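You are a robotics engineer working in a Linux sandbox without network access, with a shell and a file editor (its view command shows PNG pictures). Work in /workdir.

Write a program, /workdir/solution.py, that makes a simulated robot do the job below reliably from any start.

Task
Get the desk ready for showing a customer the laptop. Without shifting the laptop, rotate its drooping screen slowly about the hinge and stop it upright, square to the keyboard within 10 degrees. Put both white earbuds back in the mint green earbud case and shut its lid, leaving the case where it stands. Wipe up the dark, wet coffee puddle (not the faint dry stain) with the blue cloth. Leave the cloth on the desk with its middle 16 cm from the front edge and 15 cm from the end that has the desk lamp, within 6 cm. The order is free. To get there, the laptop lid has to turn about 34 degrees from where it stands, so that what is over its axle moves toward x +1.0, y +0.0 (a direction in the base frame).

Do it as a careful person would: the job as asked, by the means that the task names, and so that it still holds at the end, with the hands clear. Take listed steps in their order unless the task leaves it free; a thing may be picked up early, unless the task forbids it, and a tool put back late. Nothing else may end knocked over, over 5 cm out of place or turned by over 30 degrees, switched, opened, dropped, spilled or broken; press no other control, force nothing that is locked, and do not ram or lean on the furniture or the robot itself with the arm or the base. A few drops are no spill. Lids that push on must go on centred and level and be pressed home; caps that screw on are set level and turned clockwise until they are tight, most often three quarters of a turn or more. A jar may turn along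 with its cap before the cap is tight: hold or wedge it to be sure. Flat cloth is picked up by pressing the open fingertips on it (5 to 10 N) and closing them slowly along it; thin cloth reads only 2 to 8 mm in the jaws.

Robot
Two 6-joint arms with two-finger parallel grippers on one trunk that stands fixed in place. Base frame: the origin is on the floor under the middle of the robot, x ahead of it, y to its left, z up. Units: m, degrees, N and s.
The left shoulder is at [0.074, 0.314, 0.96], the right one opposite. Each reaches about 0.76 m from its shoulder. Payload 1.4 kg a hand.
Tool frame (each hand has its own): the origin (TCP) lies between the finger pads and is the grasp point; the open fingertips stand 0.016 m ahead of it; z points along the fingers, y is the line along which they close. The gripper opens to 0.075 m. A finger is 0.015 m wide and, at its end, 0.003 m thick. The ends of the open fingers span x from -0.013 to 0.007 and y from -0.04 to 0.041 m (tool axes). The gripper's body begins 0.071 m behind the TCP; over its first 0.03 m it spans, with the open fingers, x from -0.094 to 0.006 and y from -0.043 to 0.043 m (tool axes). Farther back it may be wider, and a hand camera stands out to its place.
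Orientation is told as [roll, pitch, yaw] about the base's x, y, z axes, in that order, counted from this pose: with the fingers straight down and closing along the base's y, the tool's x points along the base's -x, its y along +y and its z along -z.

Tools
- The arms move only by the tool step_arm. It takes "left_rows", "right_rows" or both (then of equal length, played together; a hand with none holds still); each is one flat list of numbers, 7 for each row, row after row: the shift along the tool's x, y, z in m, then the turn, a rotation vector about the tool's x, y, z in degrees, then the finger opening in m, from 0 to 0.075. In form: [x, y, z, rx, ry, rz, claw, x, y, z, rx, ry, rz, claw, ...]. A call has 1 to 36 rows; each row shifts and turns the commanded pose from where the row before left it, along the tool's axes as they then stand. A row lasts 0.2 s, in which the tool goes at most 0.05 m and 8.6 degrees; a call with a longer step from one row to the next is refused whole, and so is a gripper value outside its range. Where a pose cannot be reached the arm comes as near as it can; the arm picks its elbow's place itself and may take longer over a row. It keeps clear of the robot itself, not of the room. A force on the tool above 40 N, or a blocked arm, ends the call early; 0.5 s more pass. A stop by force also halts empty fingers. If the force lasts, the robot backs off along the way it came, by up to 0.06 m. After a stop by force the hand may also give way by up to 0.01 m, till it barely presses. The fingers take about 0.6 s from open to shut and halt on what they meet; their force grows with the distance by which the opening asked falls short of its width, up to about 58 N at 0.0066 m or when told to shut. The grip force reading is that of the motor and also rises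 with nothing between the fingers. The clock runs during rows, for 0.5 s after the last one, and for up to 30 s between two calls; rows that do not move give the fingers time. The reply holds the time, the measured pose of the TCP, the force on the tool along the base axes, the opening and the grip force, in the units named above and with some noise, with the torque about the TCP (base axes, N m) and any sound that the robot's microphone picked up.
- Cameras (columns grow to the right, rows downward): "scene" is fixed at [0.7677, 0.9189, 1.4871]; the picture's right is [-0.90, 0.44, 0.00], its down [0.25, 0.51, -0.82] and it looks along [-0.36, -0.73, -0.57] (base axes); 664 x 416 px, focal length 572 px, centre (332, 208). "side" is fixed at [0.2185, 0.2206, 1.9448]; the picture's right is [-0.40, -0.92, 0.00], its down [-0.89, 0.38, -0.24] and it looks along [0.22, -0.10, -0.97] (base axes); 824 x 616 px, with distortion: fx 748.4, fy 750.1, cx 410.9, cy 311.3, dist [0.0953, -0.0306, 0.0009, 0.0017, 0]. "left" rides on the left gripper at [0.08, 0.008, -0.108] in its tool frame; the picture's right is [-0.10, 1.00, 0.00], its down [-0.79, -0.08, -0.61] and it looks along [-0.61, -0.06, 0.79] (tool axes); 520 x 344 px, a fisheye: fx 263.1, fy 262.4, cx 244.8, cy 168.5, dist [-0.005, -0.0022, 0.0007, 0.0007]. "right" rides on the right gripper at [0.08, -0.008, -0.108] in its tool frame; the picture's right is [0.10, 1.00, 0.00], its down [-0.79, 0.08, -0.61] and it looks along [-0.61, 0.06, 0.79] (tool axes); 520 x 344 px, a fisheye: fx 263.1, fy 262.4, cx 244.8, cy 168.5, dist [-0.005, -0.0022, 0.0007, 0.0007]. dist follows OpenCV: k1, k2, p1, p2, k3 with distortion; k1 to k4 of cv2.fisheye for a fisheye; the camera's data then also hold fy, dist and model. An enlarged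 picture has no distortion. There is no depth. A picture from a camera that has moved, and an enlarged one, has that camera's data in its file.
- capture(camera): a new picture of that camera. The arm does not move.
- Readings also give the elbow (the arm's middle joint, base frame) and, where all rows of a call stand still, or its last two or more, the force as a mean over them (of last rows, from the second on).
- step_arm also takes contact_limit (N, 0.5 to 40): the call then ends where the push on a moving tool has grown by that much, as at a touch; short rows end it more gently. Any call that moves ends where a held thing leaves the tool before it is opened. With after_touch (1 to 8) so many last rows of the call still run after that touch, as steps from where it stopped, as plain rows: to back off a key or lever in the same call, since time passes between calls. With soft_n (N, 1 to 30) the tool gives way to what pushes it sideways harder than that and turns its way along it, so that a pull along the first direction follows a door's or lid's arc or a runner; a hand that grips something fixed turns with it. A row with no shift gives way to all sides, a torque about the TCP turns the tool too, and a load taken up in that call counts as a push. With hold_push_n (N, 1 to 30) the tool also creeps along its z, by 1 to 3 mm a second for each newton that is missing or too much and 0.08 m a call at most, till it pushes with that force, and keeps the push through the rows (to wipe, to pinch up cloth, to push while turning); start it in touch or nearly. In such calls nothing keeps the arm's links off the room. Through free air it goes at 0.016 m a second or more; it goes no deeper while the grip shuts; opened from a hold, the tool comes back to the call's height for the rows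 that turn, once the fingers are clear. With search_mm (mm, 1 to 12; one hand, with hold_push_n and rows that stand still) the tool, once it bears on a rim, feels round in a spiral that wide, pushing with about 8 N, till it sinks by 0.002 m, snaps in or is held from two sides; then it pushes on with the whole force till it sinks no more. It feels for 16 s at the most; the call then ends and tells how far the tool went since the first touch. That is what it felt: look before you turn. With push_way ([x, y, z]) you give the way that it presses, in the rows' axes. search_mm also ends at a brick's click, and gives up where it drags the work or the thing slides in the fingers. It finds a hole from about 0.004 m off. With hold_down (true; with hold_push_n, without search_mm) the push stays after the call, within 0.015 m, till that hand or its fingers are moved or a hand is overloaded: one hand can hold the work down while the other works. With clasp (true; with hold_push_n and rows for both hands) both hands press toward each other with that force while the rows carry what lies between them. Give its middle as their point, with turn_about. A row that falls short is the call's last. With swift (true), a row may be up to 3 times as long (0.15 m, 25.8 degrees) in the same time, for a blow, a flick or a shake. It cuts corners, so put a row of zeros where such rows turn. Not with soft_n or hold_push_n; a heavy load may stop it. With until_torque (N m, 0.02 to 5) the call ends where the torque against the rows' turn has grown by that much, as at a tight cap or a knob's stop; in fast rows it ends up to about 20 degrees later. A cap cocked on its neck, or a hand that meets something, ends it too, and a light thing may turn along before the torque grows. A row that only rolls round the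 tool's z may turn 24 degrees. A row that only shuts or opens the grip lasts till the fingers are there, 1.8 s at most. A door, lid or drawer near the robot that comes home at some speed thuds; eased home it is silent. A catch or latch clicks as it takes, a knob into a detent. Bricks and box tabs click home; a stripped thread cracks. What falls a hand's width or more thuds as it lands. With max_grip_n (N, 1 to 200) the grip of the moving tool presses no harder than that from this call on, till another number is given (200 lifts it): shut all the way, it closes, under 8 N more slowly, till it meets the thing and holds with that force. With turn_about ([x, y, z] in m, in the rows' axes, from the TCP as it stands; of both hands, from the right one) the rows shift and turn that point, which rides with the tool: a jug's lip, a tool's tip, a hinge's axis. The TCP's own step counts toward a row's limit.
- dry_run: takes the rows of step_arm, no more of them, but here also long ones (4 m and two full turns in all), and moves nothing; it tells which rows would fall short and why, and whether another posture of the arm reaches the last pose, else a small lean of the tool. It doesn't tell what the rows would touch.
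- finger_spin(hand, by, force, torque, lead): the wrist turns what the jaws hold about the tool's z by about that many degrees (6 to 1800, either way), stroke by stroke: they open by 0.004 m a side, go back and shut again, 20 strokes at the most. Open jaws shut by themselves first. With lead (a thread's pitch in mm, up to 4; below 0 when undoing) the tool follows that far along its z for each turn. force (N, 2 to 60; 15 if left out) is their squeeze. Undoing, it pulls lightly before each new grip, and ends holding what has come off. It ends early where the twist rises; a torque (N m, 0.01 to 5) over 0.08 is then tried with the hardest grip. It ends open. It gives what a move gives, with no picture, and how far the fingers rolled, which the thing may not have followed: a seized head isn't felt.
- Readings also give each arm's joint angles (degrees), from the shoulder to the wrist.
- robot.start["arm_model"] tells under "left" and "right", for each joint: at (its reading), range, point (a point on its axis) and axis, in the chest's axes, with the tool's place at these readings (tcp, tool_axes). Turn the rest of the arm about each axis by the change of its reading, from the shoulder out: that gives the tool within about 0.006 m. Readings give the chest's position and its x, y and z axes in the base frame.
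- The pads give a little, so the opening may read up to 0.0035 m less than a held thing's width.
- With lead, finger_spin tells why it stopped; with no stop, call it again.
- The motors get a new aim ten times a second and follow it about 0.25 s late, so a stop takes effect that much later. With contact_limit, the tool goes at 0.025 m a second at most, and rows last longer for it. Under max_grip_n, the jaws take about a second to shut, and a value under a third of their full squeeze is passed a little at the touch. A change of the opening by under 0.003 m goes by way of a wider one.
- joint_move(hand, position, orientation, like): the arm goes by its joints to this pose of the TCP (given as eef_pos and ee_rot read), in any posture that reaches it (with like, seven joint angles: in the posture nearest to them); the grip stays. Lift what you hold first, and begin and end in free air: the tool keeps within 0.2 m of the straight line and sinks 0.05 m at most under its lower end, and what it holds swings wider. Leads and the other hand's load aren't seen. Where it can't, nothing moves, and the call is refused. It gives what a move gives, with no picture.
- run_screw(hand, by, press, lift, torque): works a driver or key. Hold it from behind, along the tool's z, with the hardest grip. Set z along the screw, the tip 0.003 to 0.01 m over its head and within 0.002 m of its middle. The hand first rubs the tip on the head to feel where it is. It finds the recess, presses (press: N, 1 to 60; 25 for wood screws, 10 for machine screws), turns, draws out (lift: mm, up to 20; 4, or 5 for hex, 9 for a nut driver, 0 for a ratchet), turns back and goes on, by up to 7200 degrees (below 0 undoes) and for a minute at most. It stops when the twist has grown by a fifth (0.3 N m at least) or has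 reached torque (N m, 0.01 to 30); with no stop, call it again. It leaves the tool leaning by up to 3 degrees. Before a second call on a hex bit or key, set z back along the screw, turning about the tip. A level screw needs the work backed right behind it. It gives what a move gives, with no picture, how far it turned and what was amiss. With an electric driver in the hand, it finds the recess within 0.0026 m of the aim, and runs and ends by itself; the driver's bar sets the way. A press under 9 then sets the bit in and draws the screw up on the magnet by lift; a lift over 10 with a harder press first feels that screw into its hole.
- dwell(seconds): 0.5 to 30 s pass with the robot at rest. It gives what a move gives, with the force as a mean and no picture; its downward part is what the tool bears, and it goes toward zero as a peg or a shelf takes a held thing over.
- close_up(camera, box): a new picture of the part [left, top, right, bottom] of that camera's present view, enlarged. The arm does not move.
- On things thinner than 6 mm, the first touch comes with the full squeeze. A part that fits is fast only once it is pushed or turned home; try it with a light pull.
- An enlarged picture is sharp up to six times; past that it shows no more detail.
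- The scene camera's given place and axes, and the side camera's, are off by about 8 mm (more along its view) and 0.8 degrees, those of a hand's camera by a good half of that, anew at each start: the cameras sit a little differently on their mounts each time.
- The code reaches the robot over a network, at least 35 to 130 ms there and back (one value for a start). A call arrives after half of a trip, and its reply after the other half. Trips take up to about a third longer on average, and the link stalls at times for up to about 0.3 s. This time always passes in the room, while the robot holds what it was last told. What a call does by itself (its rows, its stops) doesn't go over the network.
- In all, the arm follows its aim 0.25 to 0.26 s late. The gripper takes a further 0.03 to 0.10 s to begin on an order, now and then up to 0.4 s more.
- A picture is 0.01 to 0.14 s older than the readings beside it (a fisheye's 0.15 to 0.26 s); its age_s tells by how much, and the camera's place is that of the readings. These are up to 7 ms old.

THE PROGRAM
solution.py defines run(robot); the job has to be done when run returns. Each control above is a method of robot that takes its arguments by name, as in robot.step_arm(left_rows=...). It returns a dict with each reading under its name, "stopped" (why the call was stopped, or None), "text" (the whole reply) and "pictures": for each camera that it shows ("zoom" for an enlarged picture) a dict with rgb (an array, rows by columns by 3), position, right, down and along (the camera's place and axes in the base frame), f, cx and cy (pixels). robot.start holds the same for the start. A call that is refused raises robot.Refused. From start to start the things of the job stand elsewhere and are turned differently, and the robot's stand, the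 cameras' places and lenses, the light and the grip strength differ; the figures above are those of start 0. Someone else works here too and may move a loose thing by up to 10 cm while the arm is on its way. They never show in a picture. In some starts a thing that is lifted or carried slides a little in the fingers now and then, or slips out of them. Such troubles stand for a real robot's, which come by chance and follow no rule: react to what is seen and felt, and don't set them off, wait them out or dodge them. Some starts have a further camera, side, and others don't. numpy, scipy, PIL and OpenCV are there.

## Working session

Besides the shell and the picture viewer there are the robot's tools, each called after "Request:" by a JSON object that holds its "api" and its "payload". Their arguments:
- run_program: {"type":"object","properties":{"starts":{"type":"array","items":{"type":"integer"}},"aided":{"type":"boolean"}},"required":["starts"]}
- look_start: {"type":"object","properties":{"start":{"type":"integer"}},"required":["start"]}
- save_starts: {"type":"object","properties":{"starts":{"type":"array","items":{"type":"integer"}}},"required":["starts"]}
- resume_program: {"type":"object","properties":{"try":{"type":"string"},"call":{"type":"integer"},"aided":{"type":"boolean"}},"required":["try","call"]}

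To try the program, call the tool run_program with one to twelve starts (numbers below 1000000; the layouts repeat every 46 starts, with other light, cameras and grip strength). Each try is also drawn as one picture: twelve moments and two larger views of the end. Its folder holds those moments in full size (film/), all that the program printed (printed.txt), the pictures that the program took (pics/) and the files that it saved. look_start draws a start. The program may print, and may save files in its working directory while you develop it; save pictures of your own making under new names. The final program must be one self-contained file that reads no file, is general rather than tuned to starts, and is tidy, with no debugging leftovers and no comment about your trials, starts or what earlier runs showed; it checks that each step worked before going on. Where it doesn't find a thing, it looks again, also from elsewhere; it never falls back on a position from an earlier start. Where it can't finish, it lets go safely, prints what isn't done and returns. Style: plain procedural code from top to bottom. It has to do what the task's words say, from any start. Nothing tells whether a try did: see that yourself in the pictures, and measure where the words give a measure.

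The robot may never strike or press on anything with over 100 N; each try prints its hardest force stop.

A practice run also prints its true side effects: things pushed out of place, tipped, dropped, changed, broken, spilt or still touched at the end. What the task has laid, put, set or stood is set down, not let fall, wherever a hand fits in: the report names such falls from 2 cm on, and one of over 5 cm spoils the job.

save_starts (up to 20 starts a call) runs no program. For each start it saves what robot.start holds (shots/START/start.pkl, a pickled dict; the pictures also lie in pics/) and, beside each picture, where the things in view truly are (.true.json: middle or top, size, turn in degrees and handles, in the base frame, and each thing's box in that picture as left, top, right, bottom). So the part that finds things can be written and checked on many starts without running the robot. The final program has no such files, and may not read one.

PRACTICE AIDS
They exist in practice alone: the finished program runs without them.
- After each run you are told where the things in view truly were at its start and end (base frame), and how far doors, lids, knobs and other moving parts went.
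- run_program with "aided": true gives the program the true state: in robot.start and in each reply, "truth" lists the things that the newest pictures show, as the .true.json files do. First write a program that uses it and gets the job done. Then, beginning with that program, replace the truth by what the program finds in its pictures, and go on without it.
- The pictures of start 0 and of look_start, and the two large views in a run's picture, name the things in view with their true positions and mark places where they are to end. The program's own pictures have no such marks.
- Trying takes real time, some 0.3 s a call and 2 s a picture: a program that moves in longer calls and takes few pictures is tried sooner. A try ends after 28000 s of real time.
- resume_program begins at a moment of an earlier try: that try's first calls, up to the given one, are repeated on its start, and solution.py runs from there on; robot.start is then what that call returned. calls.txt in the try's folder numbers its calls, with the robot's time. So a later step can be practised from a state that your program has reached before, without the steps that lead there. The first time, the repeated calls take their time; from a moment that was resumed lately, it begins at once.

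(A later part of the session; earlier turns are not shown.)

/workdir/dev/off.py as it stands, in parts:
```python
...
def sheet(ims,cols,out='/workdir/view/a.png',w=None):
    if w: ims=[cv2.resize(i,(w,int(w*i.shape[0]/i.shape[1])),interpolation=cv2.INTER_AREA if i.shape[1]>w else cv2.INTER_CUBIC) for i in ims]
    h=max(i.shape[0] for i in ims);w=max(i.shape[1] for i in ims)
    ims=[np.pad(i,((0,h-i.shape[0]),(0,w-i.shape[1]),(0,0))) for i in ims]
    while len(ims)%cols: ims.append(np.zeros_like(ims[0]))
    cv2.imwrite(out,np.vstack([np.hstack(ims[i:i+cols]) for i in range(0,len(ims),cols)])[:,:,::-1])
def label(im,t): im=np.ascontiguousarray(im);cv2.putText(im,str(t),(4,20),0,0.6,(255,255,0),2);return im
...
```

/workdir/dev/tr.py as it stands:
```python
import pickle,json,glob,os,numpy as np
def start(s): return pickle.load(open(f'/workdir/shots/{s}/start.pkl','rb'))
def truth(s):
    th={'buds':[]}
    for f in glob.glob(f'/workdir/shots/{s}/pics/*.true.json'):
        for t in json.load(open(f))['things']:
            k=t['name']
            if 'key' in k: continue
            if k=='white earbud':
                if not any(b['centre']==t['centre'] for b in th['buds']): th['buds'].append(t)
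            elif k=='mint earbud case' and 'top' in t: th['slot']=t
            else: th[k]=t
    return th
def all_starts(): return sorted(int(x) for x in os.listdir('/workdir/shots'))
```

```bash
cd /workdir/dev && cat > endv.py <<'EOF'
from off import *
# endv.py RUNPREFIX... : last film frame of each try
ims=[]
for r in sys.argv[1:]:
  for d in sorted(glob.glob(f'/workdir/runs/{r}_start*')):
    f=sorted(glob.glob(d+'/film/*.png'))[-1]
    im=cv2.imread(f)[:,:,::-1]
    ims.append(label(np.ascontiguousarray(im),d.split('start')[-1]))
print(ims[0].shape)
sheet(ims,3,w=520)
EOF
python3 endv.py 034
```

```text
(400, 640, 3)
```

View /workdir/view/a.png

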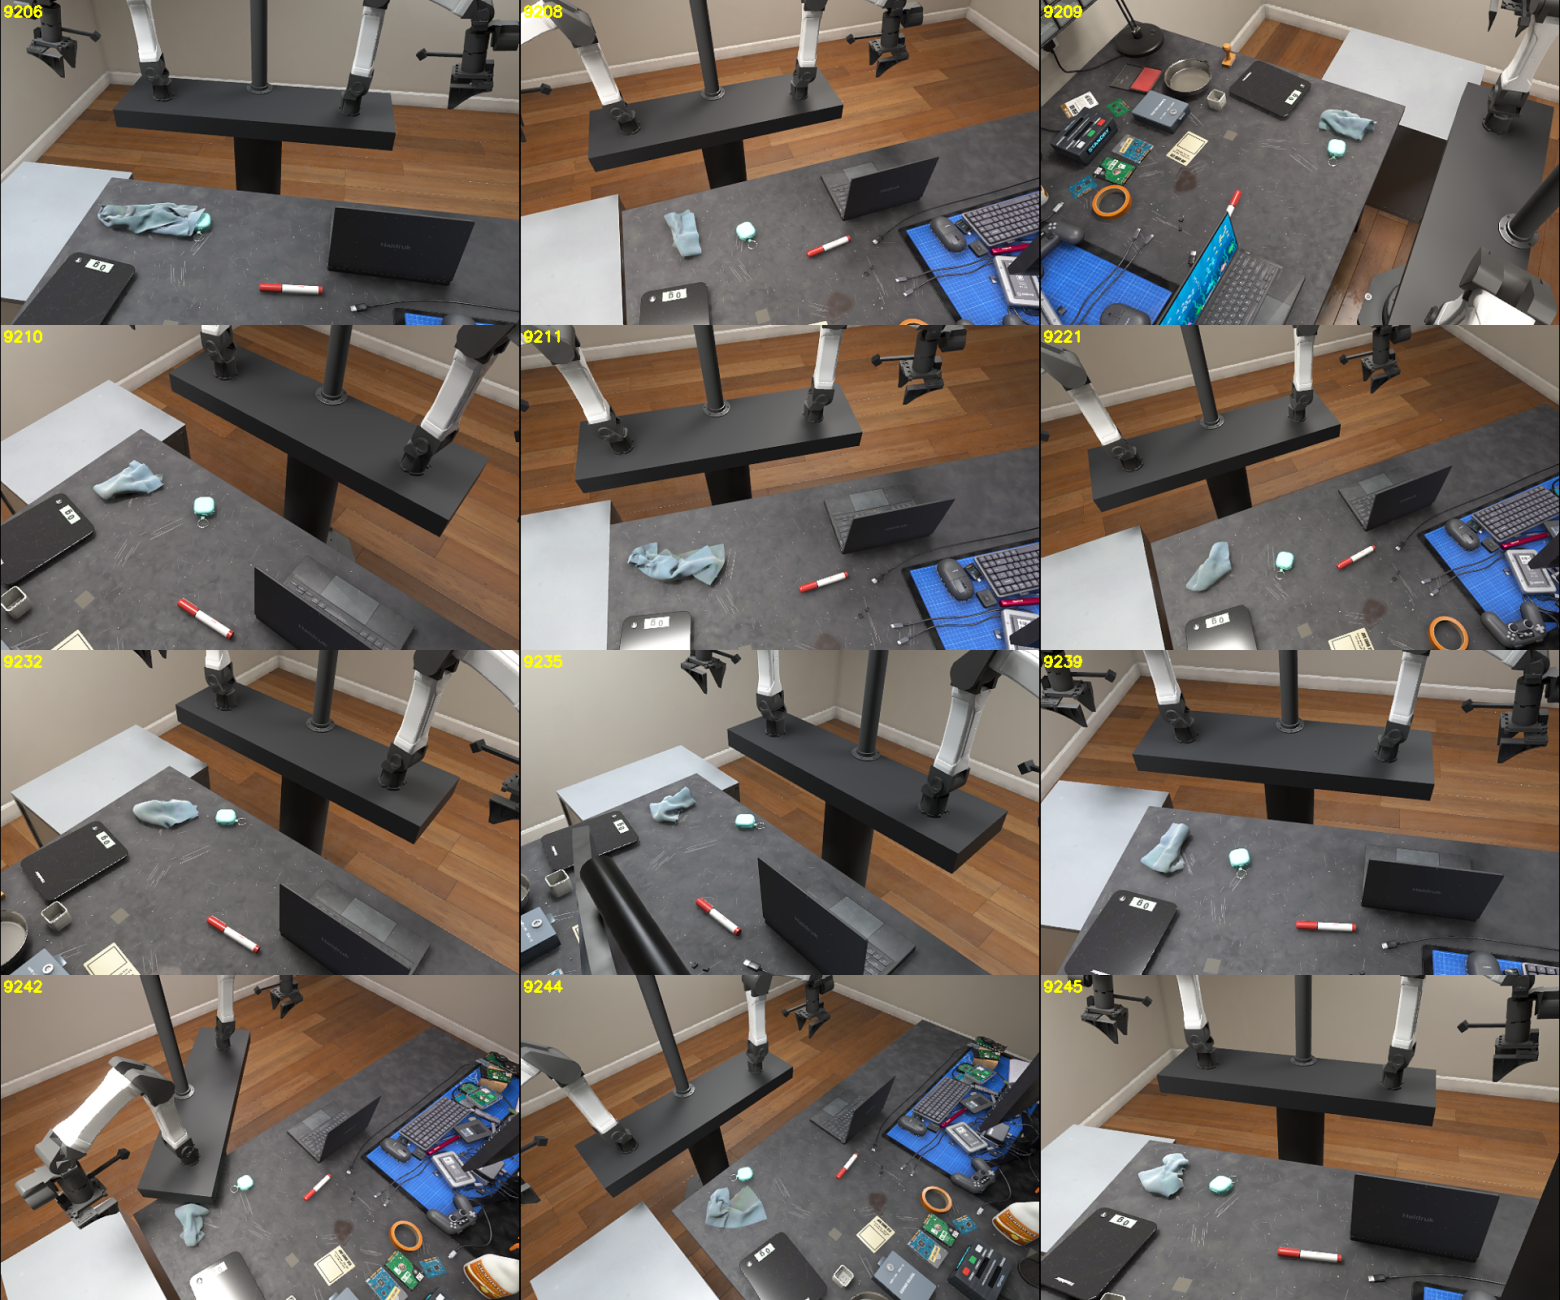

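```bash
cd /workdir/dev && cat off.py | head -60; for s in 9206 9211; do ls ../runs/034_start$s/pics/*.png | tail -62 | xargs -n1 basename | tr '\n' ' '; echo; done
```

```text
# offline harness: from off import * ; S = the solution's library
import sys,types,glob,numpy as np,cv2
sys.path.insert(0,'/workdir/dev')
from tr import *
np.set_printoptions(precision=4,suppress=True,linewidth=200)
S=types.ModuleType('S');exec(compile(''.join(open(f).read() for f in sorted(glob.glob('/workdir/src/*.py')))+open('/workdir/dev/devlib.py').read(),'S','exec'),S.__dict__)
def reset():
    for d in(S.now,S.aim,S.sent,S.jaws,S.world,S.mount,S.lenses,S.camera_in_hand): d.clear()
def load(s,cams=('side','scene','left','right')):
    reset();st=start(s);S.begin(types.SimpleNamespace(start=st));S.note_cameras(st['pictures'])
    return {c:S.read_picture(c,st['pictures'][c]) for c in cams},S.true_world(truth(s)),truth(s)
def sheet(ims,cols,out='/workdir/view/a.png',w=None):
    if w: ims=[cv2.resize(i,(w,int(w*i.shape[0]/i.shape[1])),interpolation=cv2.INTER_AREA if i.shape[1]>w else cv2.INTER_CUBIC) for i in ims]
    h=max(i.shape[0] for i in ims);w=max(i.shape[1] for i in ims)
    ims=[np.pad(i,((0,h-i.shape[0]),(0,w-i.shape[1]),(0,0))) for i in ims]
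    while len(ims)%cols: ims.append(np.zeros_like(ims[0]))
    cv2.imwrite(out,np.vstack([np.hstack(ims[i:i+cols]) for i in range(0,len(ims),cols)])[:,:,::-1])
def label(im,t): im=np.ascontiguousarray(im);cv2.putText(im,str(t),(4,20),0,0.6,(255,255,0),2);return im
def outline(im,mask,c=(255,0,0)):
    im=np.ascontiguousarray(im).copy();cv2.drawContours(im,cv2.findContours(mask.astype(np.uint8),cv2.RETR_LIST,cv2.CHAIN_APPROX_NONE)[0],-1,c,1);return im
def rec(path):
    """state and view of one recorded picture"""
    d=pickle.load(open(path,'rb'));reset();S.now.update(d.get('now') or fake_now(d));S.now.update(d['reply']);S.world.update(d['world']);S.mount.update(d['mount']);S.camera_in_hand.update(d['cih']);S.aim.update(d['aim'])
    S.holding.clear();S.holding.update(d.get('holding') or {h:1 for h in S.HANDS if 0.003<S.now[h+'_gripper_width']<0.015})
    cam=d['kw']['camera'];pic=d['reply']['pictures'];pic=pic.get('zoom',pic.get(cam))
    return S.read_picture(cam,pic),d
def run_truth(folder):
    return S.true_world(truth(int(folder.rstrip('/').split('start')[-1])%46))
def fake_now(d):
    n={}
    for h in S.HANDS:
        p,R=d['aim'][h];c=d['reply']['pictures'].get(h)
        if c: R=np.column_stack([c[k] for k in('right','down','along')])@d['cih'][h][1].T;p=c['position']-R@d['cih'][h][0]
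        n[h+'_eef_pos']=p;n[h+'_ee_rot']=S.Rotation.from_matrix(R@S.attitude(0,0)).as_euler('xyz',degrees=True);n[h+'_gripper_width']=0.075
    return n
000_left.png 000_right.png 000_scene.png 000_side.png 002_left.png 004_right.png 005_side.png 007_scene.png 011_left.png 024_left.png 026_side.png 027_side.png 028_side.png 031_zoom.png 034_side.png 038_zoom.png 040_zoom.png 044_zoom.png 049_zoom.png 055_zoom.png 057_zoom.png 073_zoom.png 076_side.png 079_zoom.png 081_zoom.png 084_zoom.png 089_zoom.png 096_zoom.png 098_zoom.png 112_zoom.png 114_zoom.png 134_zoom.png 136_side.png 137_side.png 141_right.png 150_side.png 151_side.png 152_zoom.png 156_right.png 178_side.png 179_zoom.png 190_side.png 191_zoom.png 203_side.png 204_side.png 205_zoom.png 208_right.png 215_side.png 216_side.png 217_zoom.png 
000_left.png 000_right.png 000_scene.png 000_side.png 002_left.png 004_right.png 006_side.png 007_scene.png 011_left.png 024_left.png 026_side.png 027_side.png 028_side.png 031_zoom.png 034_side.png 038_zoom.png 040_zoom.png 044_zoom.png 049_zoom.png 053_zoom.png 058_zoom.png 064_zoom.png 066_right.png 068_zoom.png 070_right.png 086_zoom.png 089_side.png 093_zoom.png 095_zoom.png 099_zoom.png 103_zoom.png 109_zoom.png 111_zoom.png 113_right.png 128_zoom.png 132_zoom.png 158_zoom.png 160_side.png 161_side.png 165_right.png 178_side.png 179_side.png 180_zoom.png 184_right.png 206_side.png 207_zoom.png 219_side.png 220_side.png 221_zoom.png 223_right.png 231_side.png 232_side.png 233_zoom.png 
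```

```bash
cd /workdir && grep -n "^def \|^# ---" solution.py | sed -n 40,140p
```

```text
398:def park(robot, hand):
405:def make_room(robot, hand):
409:def overlook(robot, hand, point, height, blind_side=np.zeros(3)):
424:def set_down(robot, hand, p, R):
433:def let_go(robot):
444:# ---------------------------------------------------------------- pictures
446:def project(view, points, widest=1.0):
465:def rays(view, pixels):
474:def on_level(eye, point, z):
479:def box_corners(middle, axes, half):
483:def cover(mask, view, points):
491:def own_parts(view):
517:def lens_axes(picture):
521:def read_picture(camera, picture):
539:def capture(robot, camera):
544:def close_up(robot, camera, at, half):
561:def sample(view, points):
569:def level_points(origin, yaw, xs, ys, z=DESK_Z):
574:def blobs(mask, least):
581:# ---------------------------------------------------------------- finding things
583:def finger_edges(view, offsets):
599:def find_mount(hand, views):
609:def is_grey(level, red, blue):
613:def is_brown(red, blue, least):
617:def find_desk(views):
652:def desk_edge(view, corner, yaw, length):
678:def desk_points(step, z=DESK_Z):
684:def share_in_sight(blob, clear, margin=3):
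689:def is_cloth(level, red, blue):
694:def is_mint(level, red, blue):
698:def is_coffee(level, red, blue):
702:def find_cloth(view):
716:def find_puddle(view):
730:def find_cloth_shift(view, cloth):
747:def find_wet(view):
765:def rounded_squares(rings):
777:def case_misfit(pose, view, outline):
788:def find_mint(view):
798:def mint_outline(view, near):
816:def find_case(view, known=None, angles=(LID_OPEN,)):
846:def bud_axis(head, yaw):
851:def bud_contrast(view, centres, yaws):
876:def bud_likeness(view, head, yaw):
892:def find_buds(view, near=None, reach=0.15, z=BUD_Z):
919:def bud_outline(sight, yaws):
939:def bud_edges(view, light, centres, yaws, width, dark):
955:def trace_buds(view, near, reach, yaws=np.arange(0, 360, 10), dark=0.4, in_case=False):
975:def range_bud(view, bud, planes):
997:def is_display(level, red, blue):
1001:def display_misfit(pose, view, outline):
1011:def find_laptop(view):
1037:# ---------------------------------------------------------------- getting ready, and looking round
1039:def get_ready(robot):
1065:def fixed_cameras():
1069:def on_desk(inward, leftward):
1074:def nearest_first(point):
1078:def look_round(robot, near=None):
1092:def search(robot, finder, what, near=None):
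1100:def locate_cloth(robot, near=None):
1114:def find_cloth_and_puddle(robot):
1119:# ---------------------------------------------------------------- the laptop
1124:def look_at_laptop(robot):
1134:def on_lid(angles):
1139:def turn_screen(robot, start, goal):
1176:def raise_screen(robot):
1193:# ---------------------------------------------------------------- the earbuds and their case
1201:def realign(known, seen):
1211:def rough_case(view):
1219:def see_case(robot, hand, angles=(LID_OPEN,)):
1233:def inspect_case(robot, angles=(LID_OPEN,)):
1249:def look_into_case(robot):
1259:def grip_point(R):
1265:def plan_grasp(hand, index):
1276:def plan_release(hand, head, stem):
1298:def see_bud(robot, hand, reach):
1310:def see_bud_between_fingers(robot, hand):
1321:def pick_bud(robot, hand):
1364:def over_case(offset):
1369:def put_in_case(robot, hand, head, stem):
1396:def hand_over(robot, hand, head):
1416:def loose_buds(view):
1430:def pack_bud(robot):
1443:def shut_lid(robot):
1474:def pack_buds(robot):
1496:def pack_case(robot):
1510:# ---------------------------------------------------------------- the cloth and the puddle
1518:def plan_cloth_pose(hand, places, costs, opening, leans, sweep=None):
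1542:def plan_pinch(hand):
1549:def wipe_radius(wet):
1553:def plan_wipe(hand, wet):
1558:def plan_laying(hand):
1566:def best_stroke(strokes, cost):
1574:def stroke_nearer(hand):
1583:def stroke_home():
1593:def plan_drag(hand, stroke, effort=0):
1608:def come_over_cloth(robot, hand, plan, opening):
1627:def drag_cloth(robot, hand, stroke, effort):
1635:def pinch_cloth(robot, hand, newtons):
1651:def check_cloth_held(hand):
1656:def carry_cloth(robot, hand, p, R):
1661:def wipe(robot, hand, wet, turns):
```

```bash
cd /workdir/dev && python3 - <<'EOF'
from off import *
ims=[]
for s,ids in (('9206',['137_side','151_side','156_right','178_side','190_side','204_side','208_right','216_side']),('9211',['161_side','179_side','184_right','206_side','220_side','223_right','232_side'])):
    for i in ids:
        im=cv2.imread(f'../runs/034_start{s}/pics/{i}.png')[:,:,::-1]
        ims.append(label(cv2.resize(im,(400,300),interpolation=cv2.INTER_AREA),s+' '+i))
sheet(ims,4)
EOF
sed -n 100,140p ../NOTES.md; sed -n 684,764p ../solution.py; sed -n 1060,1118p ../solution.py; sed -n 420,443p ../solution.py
```

```text
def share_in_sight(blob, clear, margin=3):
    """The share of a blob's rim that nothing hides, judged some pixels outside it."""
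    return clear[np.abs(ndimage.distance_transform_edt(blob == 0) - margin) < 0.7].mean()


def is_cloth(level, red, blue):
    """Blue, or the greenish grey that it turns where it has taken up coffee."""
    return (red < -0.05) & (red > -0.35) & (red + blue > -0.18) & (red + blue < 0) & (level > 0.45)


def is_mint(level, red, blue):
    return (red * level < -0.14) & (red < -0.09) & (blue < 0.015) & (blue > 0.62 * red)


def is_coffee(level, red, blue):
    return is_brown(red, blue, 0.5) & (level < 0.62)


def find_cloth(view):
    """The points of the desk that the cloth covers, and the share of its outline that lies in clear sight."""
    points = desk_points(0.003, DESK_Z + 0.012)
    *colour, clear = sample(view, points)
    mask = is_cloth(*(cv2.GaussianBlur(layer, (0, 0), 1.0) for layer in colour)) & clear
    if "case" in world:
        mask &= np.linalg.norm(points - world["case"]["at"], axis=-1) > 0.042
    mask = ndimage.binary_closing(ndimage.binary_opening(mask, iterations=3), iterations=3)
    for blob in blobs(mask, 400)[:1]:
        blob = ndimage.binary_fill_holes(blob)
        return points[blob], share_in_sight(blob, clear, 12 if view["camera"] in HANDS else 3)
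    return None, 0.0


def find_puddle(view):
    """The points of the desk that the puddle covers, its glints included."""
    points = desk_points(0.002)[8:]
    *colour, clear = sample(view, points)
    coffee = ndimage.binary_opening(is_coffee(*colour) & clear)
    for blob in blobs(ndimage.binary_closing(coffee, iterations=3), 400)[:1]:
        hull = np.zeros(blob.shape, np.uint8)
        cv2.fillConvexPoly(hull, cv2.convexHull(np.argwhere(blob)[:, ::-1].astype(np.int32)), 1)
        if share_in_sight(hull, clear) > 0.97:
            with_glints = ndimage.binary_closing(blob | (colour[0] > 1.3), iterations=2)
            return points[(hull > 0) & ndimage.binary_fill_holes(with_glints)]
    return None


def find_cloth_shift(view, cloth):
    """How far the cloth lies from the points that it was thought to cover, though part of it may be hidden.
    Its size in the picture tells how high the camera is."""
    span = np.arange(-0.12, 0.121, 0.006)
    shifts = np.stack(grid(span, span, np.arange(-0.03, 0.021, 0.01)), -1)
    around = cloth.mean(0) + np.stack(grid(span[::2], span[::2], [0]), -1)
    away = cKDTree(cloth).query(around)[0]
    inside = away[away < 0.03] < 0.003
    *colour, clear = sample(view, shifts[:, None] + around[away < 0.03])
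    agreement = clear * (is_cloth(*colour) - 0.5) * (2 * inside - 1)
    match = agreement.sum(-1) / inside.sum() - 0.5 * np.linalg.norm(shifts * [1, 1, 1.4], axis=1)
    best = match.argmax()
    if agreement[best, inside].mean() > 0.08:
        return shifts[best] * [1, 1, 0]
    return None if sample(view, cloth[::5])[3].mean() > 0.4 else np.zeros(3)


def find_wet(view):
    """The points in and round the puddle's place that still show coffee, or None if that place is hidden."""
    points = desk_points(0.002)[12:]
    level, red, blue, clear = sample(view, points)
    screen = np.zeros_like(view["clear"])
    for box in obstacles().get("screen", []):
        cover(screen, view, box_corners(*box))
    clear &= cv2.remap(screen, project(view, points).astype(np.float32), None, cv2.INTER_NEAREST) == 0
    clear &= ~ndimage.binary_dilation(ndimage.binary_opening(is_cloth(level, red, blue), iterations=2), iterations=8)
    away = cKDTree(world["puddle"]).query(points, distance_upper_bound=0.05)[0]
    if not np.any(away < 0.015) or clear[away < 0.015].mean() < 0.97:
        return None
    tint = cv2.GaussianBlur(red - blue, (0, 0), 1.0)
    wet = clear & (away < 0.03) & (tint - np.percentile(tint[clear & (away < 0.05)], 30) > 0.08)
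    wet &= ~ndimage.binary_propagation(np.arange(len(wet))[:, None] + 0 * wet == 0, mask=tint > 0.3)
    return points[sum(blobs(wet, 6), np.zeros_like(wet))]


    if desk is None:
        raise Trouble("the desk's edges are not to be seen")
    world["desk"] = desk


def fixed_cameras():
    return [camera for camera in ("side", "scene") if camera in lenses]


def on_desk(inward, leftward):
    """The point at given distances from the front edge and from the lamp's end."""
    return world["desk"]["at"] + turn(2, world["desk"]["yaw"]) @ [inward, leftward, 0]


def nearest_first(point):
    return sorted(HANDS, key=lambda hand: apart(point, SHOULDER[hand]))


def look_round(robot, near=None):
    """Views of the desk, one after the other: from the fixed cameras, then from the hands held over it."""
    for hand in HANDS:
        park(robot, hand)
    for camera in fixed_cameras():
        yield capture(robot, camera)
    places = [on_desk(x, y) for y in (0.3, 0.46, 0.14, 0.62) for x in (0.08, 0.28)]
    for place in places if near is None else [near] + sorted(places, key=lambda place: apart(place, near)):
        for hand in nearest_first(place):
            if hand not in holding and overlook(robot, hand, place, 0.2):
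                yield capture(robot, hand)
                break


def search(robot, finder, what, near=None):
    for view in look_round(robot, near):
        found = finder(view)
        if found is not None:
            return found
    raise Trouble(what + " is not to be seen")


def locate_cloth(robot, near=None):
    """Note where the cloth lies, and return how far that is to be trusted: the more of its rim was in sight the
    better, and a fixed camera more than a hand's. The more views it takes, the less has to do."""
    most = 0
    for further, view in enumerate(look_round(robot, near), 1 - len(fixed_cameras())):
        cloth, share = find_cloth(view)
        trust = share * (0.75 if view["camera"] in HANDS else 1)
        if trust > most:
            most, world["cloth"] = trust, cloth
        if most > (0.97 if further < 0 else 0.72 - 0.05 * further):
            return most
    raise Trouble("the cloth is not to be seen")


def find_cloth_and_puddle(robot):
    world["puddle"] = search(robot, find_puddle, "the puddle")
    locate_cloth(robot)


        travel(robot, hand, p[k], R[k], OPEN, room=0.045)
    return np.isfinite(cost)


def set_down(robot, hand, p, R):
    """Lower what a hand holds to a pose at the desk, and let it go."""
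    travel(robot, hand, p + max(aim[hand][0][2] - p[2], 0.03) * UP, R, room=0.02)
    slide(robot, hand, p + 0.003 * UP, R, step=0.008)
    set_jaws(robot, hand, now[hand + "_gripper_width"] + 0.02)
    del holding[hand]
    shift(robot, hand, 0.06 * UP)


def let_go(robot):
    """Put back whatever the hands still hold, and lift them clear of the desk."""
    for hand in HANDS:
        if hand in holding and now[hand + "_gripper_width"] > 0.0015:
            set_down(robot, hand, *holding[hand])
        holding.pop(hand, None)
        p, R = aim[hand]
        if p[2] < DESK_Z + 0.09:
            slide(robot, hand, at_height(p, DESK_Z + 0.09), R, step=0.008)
```

View /workdir/view/a.png

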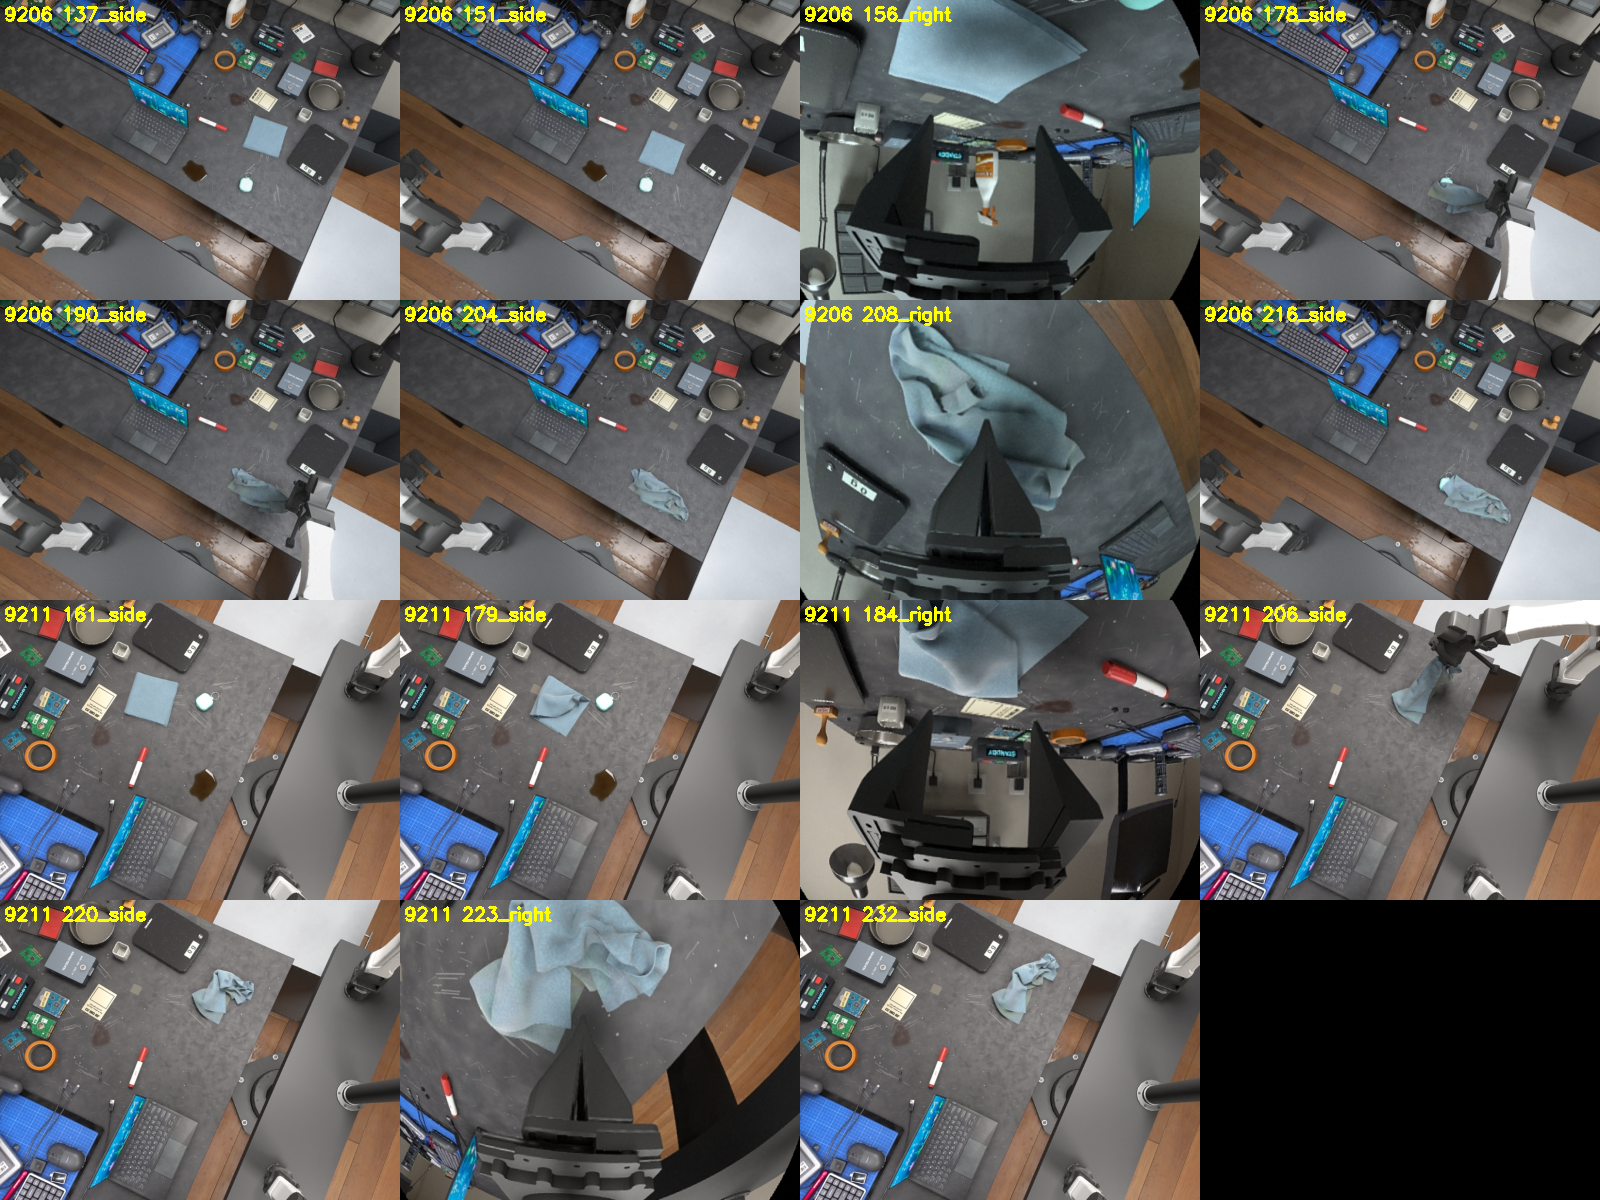

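```bash
cd /workdir && cat dev/e_m.py; cat dev/devlib.py | head -120; ls runs/033_start4641; grep -n "pinch_cloth" -A22 runs/033_start4641/log.txt | head -90
```

```text
real_run=run
def run(robot):
    if int(robot.start["pictures"]["scene"]["rgb"].sum())%2: del robot.start["pictures"]["side"];LOG('NO SIDE')
    robot=instrument(robot)
    watch('get_ready',lambda r,*a:'%s %s %s'%(desc(world['desk']),mm(mount['left']),mm(mount['right'])))
    watch('lay_cloth',lambda r,ro,h:'%s %s tip %s'%(h,att(aim[h][1]),mm((aim[h][0]+aim[h][1]@TIP-world['desk']['at'])@turn(2,world['desk']['yaw']))[:2]))
    watch('drag_cloth',lambda r,ro,h,st,e:'%s %s %s %d'%(h,att(aim[h][1]),mm(st),e))
    watch('wipe',lambda r,ro,h,*a:'%s %s'%(h,att(aim[h][1])))
    real_run(robot)
    TAG[0]='end'
    c=fixed_cameras()[0]
    if 'case' in world: close_up(robot,c,world['case']['at'],0.06)
    if 'puddle' in world: close_up(robot,c,world['puddle'].mean(0),0.12)

# ---------------------------------------------------------------- DEV
import pickle, time
np.set_printoptions(precision=4,suppress=True,linewidth=200)
def truth_of(reply):
    th={'buds':[]}
    for t in reply.get('truth',[]):
        k=t['name']
        if k=='white earbud': th['buds'].append(t)
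        elif k=='mint earbud case' and 'top' in t: th['slot']=t
        else: th[k]=t
    return th
def true_world(th):
    w={}
    if 'laptop lid' in th:
        l=th['laptop lid'];w['laptop']=dict(at=np.array(l['pivot']),yaw=np.degrees(np.arctan2(-l['axis'][0],l['axis'][1])),angle=l['now'])
    if 'mint earbud case lid' in th:
        c=th['mint earbud case lid'];yaw=np.degrees(np.arctan2(-c['axis'][0],c['axis'][1]))
        w['case']=dict(at=np.array(c['pivot'])-0.026*heading(yaw),yaw=yaw,angle=c['now'])
    w['buds']=[dict(at=at_height(b['centre'],BUD_Z)-0.008*heading(b['yaw']-90),yaw=b['yaw']-90) for b in th['buds']]
    if 'desk front corner' in th:
        c=th['desk front corner'];yaw=c['yaw']+90
        w['desk']=dict(at=np.array(c['top'])+turn(2,yaw)@[-0.14,-0.27,0],yaw=yaw)
    return w
def begin(robot):
    now.update(robot.start)
    for h in HANDS: aim[h]=sent[h]=measured(h);jaws[h]=0.075 if now[h+'_gripper_width']>0.07 else now[h+'_gripper_width']
def say(tag,h):
    p,R=measured(h)
    print(f"{tag}: t={now['t']} p={p} e={(p-aim[h][0])*1000} F={now[h+'_contact_force']} w={now[h+'_gripper_width']} gf={now[h+'_grip_force']} stop={now['stopped']}",*[l for l in now['text'].split('\n') if 'sound' in l or 'heard' in l or 'microphone' in l])
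def dproj(c,P):
    d=np.asarray(P)-c['position'];X=np.array([d@c['right'],d@c['down'],d@c['along']])
    if c.get('model')=='fisheye':
        r=np.hypot(X[0],X[1]);return c['f']*X[:2]/r*np.arctan2(r,X[2])+[c['cx'],c['cy']]
    return c['f']*X[:2]/X[2]+[c['cx'],c['cy']]
FIX={}
def peek(robot,cam,P,half=0.15):
    if cam in HANDS or cam not in FIX: FIX[cam]=robot.start['pictures'].get(cam) if cam not in HANDS else None
    if FIX[cam] is None: FIX[cam]=robot.capture(camera=cam)['pictures'][cam]
    c=FIX[cam];u,v=dproj(c,P);H,W=c['rgb'].shape[:2]
    hh=min(half*c['f']/np.linalg.norm(P-c['position']),H/2-1);hw=min(hh*W/H,W/2-1) if cam not in HANDS else hh
    u=np.clip(u,hw,W-hw);v=np.clip(v,hh,H-hh)
    return robot.close_up(camera=cam,box=[int(u-hw),int(v-hh),int(u+hw),int(v+hh)])
def note_cameras(pictures):
    lenses.update(pictures)
    for h in HANDS:
        p,R=measured(h);c=pictures[h]
        camera_in_hand[h]=(R.T@(c['position']-p),R.T@np.column_stack([c[k] for k in('right','down','along')]))
REC=[]
def record(robot):
    """keep every picture with the state at that time"""
    import copy
    class Rec:
        start=robot.start;Refused=robot.Refused
        def __getattr__(s,k):
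            f=getattr(robot,k)
            def g(**kw):
                r=f(**kw)
                if r.get('pictures'):
                    REC.append(1);pickle.dump(dict(reply=r,now={k:v for k,v in now.items() if k!='pictures'},kw=kw,world=copy.deepcopy(world),mount=dict(mount),cih=dict(camera_in_hand),aim=dict(aim),tag=TAG[0],holding=dict(holding)),open('rec%03d.pkl'%len(REC),'wb'))
                return r
            return g
    pickle.dump(robot.start,open('start.pkl','wb'))
    return Rec()
TAG=['']

T0=[0]
def trace_calls(*names):
    """log entry and exit of the named functions"""
    for n in names:
        def wrapf(f,n=n):
            def g(*a,**k):
                old=TAG[0];TAG[0]=n
                try: return f(*a,**k)
                except Trouble as e:
                    if not hasattr(e,'told'): LOG('TROUBLE in',old,n,':',e);e.told=1
                    raise
                finally: TAG[0]=old
            return g
        globals()[n]=wrapf(globals()[n])
def LOG(*a):
    with open('log.txt','a') as f: print('%.0f'%now.get('t',0),'#%d'%len(REC),*a,file=f)
def watch(name,fmt):
    f=globals()[name]
    def g(*a,**k):
        r=f(*a,**k);LOG(name,fmt(r,*a));return r
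    globals()[name]=g
def mm(v): return np.round(np.asarray(v)*1e3,1)
def desc(c): return c and ' '.join('%s=%s'%(k[:2],' '.join('%.1f'%x for x in mm(v)) if k=='at' else '%.3g'%v) for k,v in c.items() if not('edges' in c and k in('contrast','likeness')))
def att(R): return 'az %.0f tilt %.0f lean %.0f'%(bearing(-R[:,0]),np.degrees(np.arcsin(-R[2,0])),np.degrees(np.arcsin(R[2,1])))
def instrument(robot):
    trace_calls(*[n for n in 'look_at_laptop turn_screen see_case inspect_case see_bud see_bud_between_fingers pick_bud put_in_case hand_over loose_buds pack_bud shut_lid search travel send fetch_cloth pinch_cloth drag_cloth wipe lay_cloth'.split() if n in globals()])
    watch('look_at_laptop',lambda r,*a:desc(r))
    watch('see_case',lambda r,ro,h,*a:'%s %s %s err %s'%(bool(r),h[0],desc(world['case']),mm(measured(h)[0]-aim[h][0])))
    watch('see_bud',lambda r,ro,h,*a:'%s %s %s'%(r,h[0],desc(world['buds'][0])))
    watch('see_bud_between_fingers',lambda r,ro,h,*a:'%s miss %s'%(mm(world['buds'][0]['at']),mm((world['buds'][0]['at']-measured(h)[0])@measured(h)[1]-grip_point(measured(h)[1]))))
    watch('loose_buds',lambda r,*a:r and [desc(b) for b in r])
    watch('pick_bud',lambda r,ro,h,*a:'%s %s head %s stem %s w %s'%(h,att(aim[h][1]),mm(r[0]),r[1].round(2),now[h+'_gripper_width']))
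    watch('put_in_case',lambda r,ro,h,*a:'%s %s body %s'%(h,att(aim[h][1]),mm(world['packed'][-1][[0,-1],:2]).tolist()))
    watch('settle',lambda r,ro,h,*a:'%s %s %s'%(TAG[0],att(aim[h][1]),mm(measured(h)[0]-aim[h][0])))
    if 'wipe' in globals():
        D=lambda p:mm((p-world['desk']['at'])@turn(2,world['desk']['yaw']))[:2]
        watch('touch_down',lambda r,ro,h,p,R,n:'%s %s want %s err %s F %s'%(TAG[0],h[0],mm(p),mm(measured(h)[0]-p),now[h+'_contact_force']))
        watch('find_cloth_shift',lambda r,v,c:r is not None and mm(r))
        watch('find_cloth',lambda r,v:r[0] is not None and '%s %s area %.0f share %.2f'%(v['camera'],D(r[0].mean(0)),len(r[0])*.09,r[1]))
        watch('find_puddle',lambda r,v:r is not None and '%s %s area %.0f'%(v['camera'],D(r.mean(0)),len(r)*.04))
        watch('look_for_coffee',lambda r,ro,v:r is not None and '%s %s area %.1f'%(v['camera'],len(r) and D(r.mean(0)),len(r)*.04))
        watch('pinch_cloth',lambda r,ro,h,*a:'%s w %s'%(h,now[h+'_gripper_width']))
    s0=send
    def s1(*a,**k):
        try: s0(*a,**k)
        finally:
            for l in now['text'].split('\n'):
                if 'heard' in l: LOG(l)
    globals()['send']=s1
    return record(robot)
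calls.txt
film
film.png
log.txt
pics
printed.txt
rec001.pkl
rec002.pkl
rec003.pkl
rec004.pkl
rec005.pkl
rec006.pkl
rec007.pkl
rec008.pkl
rec009.pkl
rec010.pkl
rec011.pkl
rec012.pkl
rec013.pkl
rec014.pkl
rec015.pkl
rec016.pkl
rec017.pkl
rec018.pkl
rec019.pkl
rec020.pkl
rec021.pkl
rec022.pkl
rec023.pkl
rec024.pkl
rec025.pkl
rec026.pkl
rec027.pkl
rec028.pkl
rec029.pkl
rec030.pkl
rec031.pkl
rec032.pkl
rec033.pkl
rec034.pkl
rec035.pkl
rec036.pkl
rec037.pkl
rec038.pkl
rec039.pkl
rec040.pkl
rec041.pkl
rec042.pkl
rec043.pkl
rec044.pkl
rec045.pkl
rec046.pkl
solution.py
start.pkl
46:276 #35 touch_down pinch_cloth r want [627.1 -49.7 770.2] err [ -4.3   2.  -10.1] F [-5.6, -3.0, 10.4]
47:294 #35 pinch_cloth right w 0.0051
48-305 #35 touch_down wipe r want [389.7 145.6 784.1] err [ -5.1  -5.6 -12.9] F [-4.6, -5.5, 11.6]
49-328 #35 wipe right az 38 tilt 30 lean 0
50-334 #37 look_for_coffee side [115.9 481.3] area 7.1
51-346 #37 touch_down wipe r want [416.  109.8 784.1] err [ -4.6  -4.6 -13.8] F [-4.6, -3.6, 11.2]
52-362 #37 wipe right az 49 tilt 30 lean 0
53-367 #39 look_for_coffee side 0 area 0.0
54-367 #39 INJECT lay_cloth
55-376 #40 find_cloth side [138.6 133.2] area 111 share 1.00
56-376 #42 look_for_coffee side 0 area 0.0
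57-383 #43 find_cloth_shift [  6. -12.  -0.]
58:390 #43 touch_down pinch_cloth r want [ 448.8 -230.2  772.8] err [-16.3  -0.5 -10.8] F [-4.8, -1.5, 17.0]
59:394 #43 TROUBLE in pinch_cloth send : what the right hand held slipped out
60:398 #43 TROUBLE in pinch_cloth send : what the right hand held slipped out
61:405 #43 pinch_cloth right w 0.0086
62-417 #43 touch_down lay_cloth r want [ 456.2 -234.4  784.8] err [ -4.    0.2 -21.9] F [1.1, -0.4, 6.4]
63-423 #43 lay_cloth right az 25 tilt 24 lean 0 tip [149.1 124.9]
64-428 #44 find_cloth side [155.2 139.8] area 83 share 1.00
65-428 #46 look_for_coffee side 0 area 0.0
```

```bash
cd /workdir && for d in runs/02[4-9]_* runs/033_*; do [ -f $d/log.txt ] && echo "$(basename $d) $(grep -E 'pinch_cloth (left|right) w|not in the fingers|find_cloth .* area|drag_cloth (left|right)' $d/log.txt | sed -E 's/^[0-9]+ #[0-9]+ //; s/find_cloth [a-z]+ \[.*\] area ([0-9]+) share.*/A\1/; s/pinch_cloth (l|r)[a-z]+ w 0.0*/W/; s/drag_cloth.*/drag/; s/TROUBLE.*/MISS/' | tr '\n' ' ')"; done
```

```text
024_start48 find_cloth side [387.5 338.6] area 246 find_cloth side [387.5 338.7] area 246 drag find_cloth side [343.1 327.5] area 247 W47 find_cloth side [140.5 127.6] area 148 
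024_start53 find_cloth side [372.8 335.4] area 237 find_cloth side [372.8 335.4] area 234 W54 find_cloth side [383.6 325. ] area 122 find_cloth side [383.6 323.6] area 114 find_cloth side [386.1 322.4] area 120 find_cloth side [390.  317.9] area 124 find_cloth side [391.1 312.4] area 119 find_cloth side [395.5 302.6] area 116 W78 find_cloth side [398.  298.4] area 100 W87 
024_start63 find_cloth side [380.2 323.9] area 233 find_cloth side [380.4 323.7] area 237 W61 find_cloth side [150.9 127.2] area 132 
024_start75 find_cloth side [369.9 329.9] area 230 find_cloth side [369.8 329.8] area 233 W53 find_cloth side [151.5 163.4] area 110 
025_start53 
026_start61 A233 A238 A234 W56 A113 A109 
026_start73 A240 A240 drag A241 W7 A109 
026_start88 A240 A239 W52 A61 A119 A105 
026_start99 A235 A238 W49 A52 A54 A41 W76 A42 A50 W91 A43 A60 W38 A86 A71 A80 W76 A39 A44 A39 A60 
027_start107 A236 A200 A235 A199 W65 A114 A114 A116 A116 W9 A105 A82 A103 A100 A103 A101 A105 A100 
027_start145 A243 A242 W67 A124 A98 
027_start46 A243 A247 drag A244 W58 A162 
027_start49 A246 A246 drag A246 W7 A114 
027_start51 A218 A96 A184 A217 A100 A178 drag A218 A175 A178 drag A217 A174 A181 drag A218 A178 A174 drag A218 A183 A192 drag A213 A179 A176 drag A213 A176 A180 drag A213 A180 A174 drag A213 A175 A182 
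027_start64 A233 A233 drag A234 W66 A119 
027_start71 A226 A286 A229 A285 A228 A203 A283 A225 A203 A285 A229 A204 A284 A228 A211 A283 drag A235 W58 A96 
027_start89 A248 A248 drag A247 W56 A161 
028_start104 A234 A234 drag A234 W7 A139 
028_start110 A237 A237 drag A234 W48 A104 
028_start112 A242 A242 drag A243 W5 A132 
028_start117 A234 A238 drag A238 W55 A122 
028_start125 A232 A233 drag A232 W58 A165 drag A146 drag A201 drag A196 drag A224 drag A200 
028_start126 A239 A244 drag A240 W72 A133 
028_start134 A240 A240 W85 A114 
028_start153 A239 A240 W64 A119 A140 drag A111 A137 A64 
028_start191 A236 A237 W64 A95 A145 A95 A146 drag A57 A119 
028_start97 A243 A240 drag A244 W74 A126 
029_start108 A236 A237 A237 drag A236 W51 A158 W51 A108 
029_start119 A247 A248 drag A247 drag A246 W58 A165 W58 A110 
029_start121 A231 A253 A228 A249 W65 A142 W61 A85 drag A99 
029_start128 A244 A244 A245 drag A246 W46 A149 W72 A106 
029_start132 A238 A238 drag A238 W8 A184 W67 A141 drag A152 
029_start135 A221 A222 drag A242 drag A243 W56 A164 W56 A128 
029_start199 A240 A240 W83 A181 W59 A105 drag A117 
029_start92 A255 A255 A253 drag A256 W58 A143 W61 A146 drag A134 
033_start4605 A243 A243 drag A243 W61 A128 W8 A124 
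033_start4607 A250 A250 W56 A94 W77 A83 
033_start4615 A239 A240 W45 A105 A113 W64 A105 A110 
033_start4637 A240 A244 drag A244 W49 A117 W103 A105 
033_start4638 A241 A241 drag A241 W42 A140 W78 A131 
033_start4641 A238 A232 drag A237 W51 A111 W86 A83 
```

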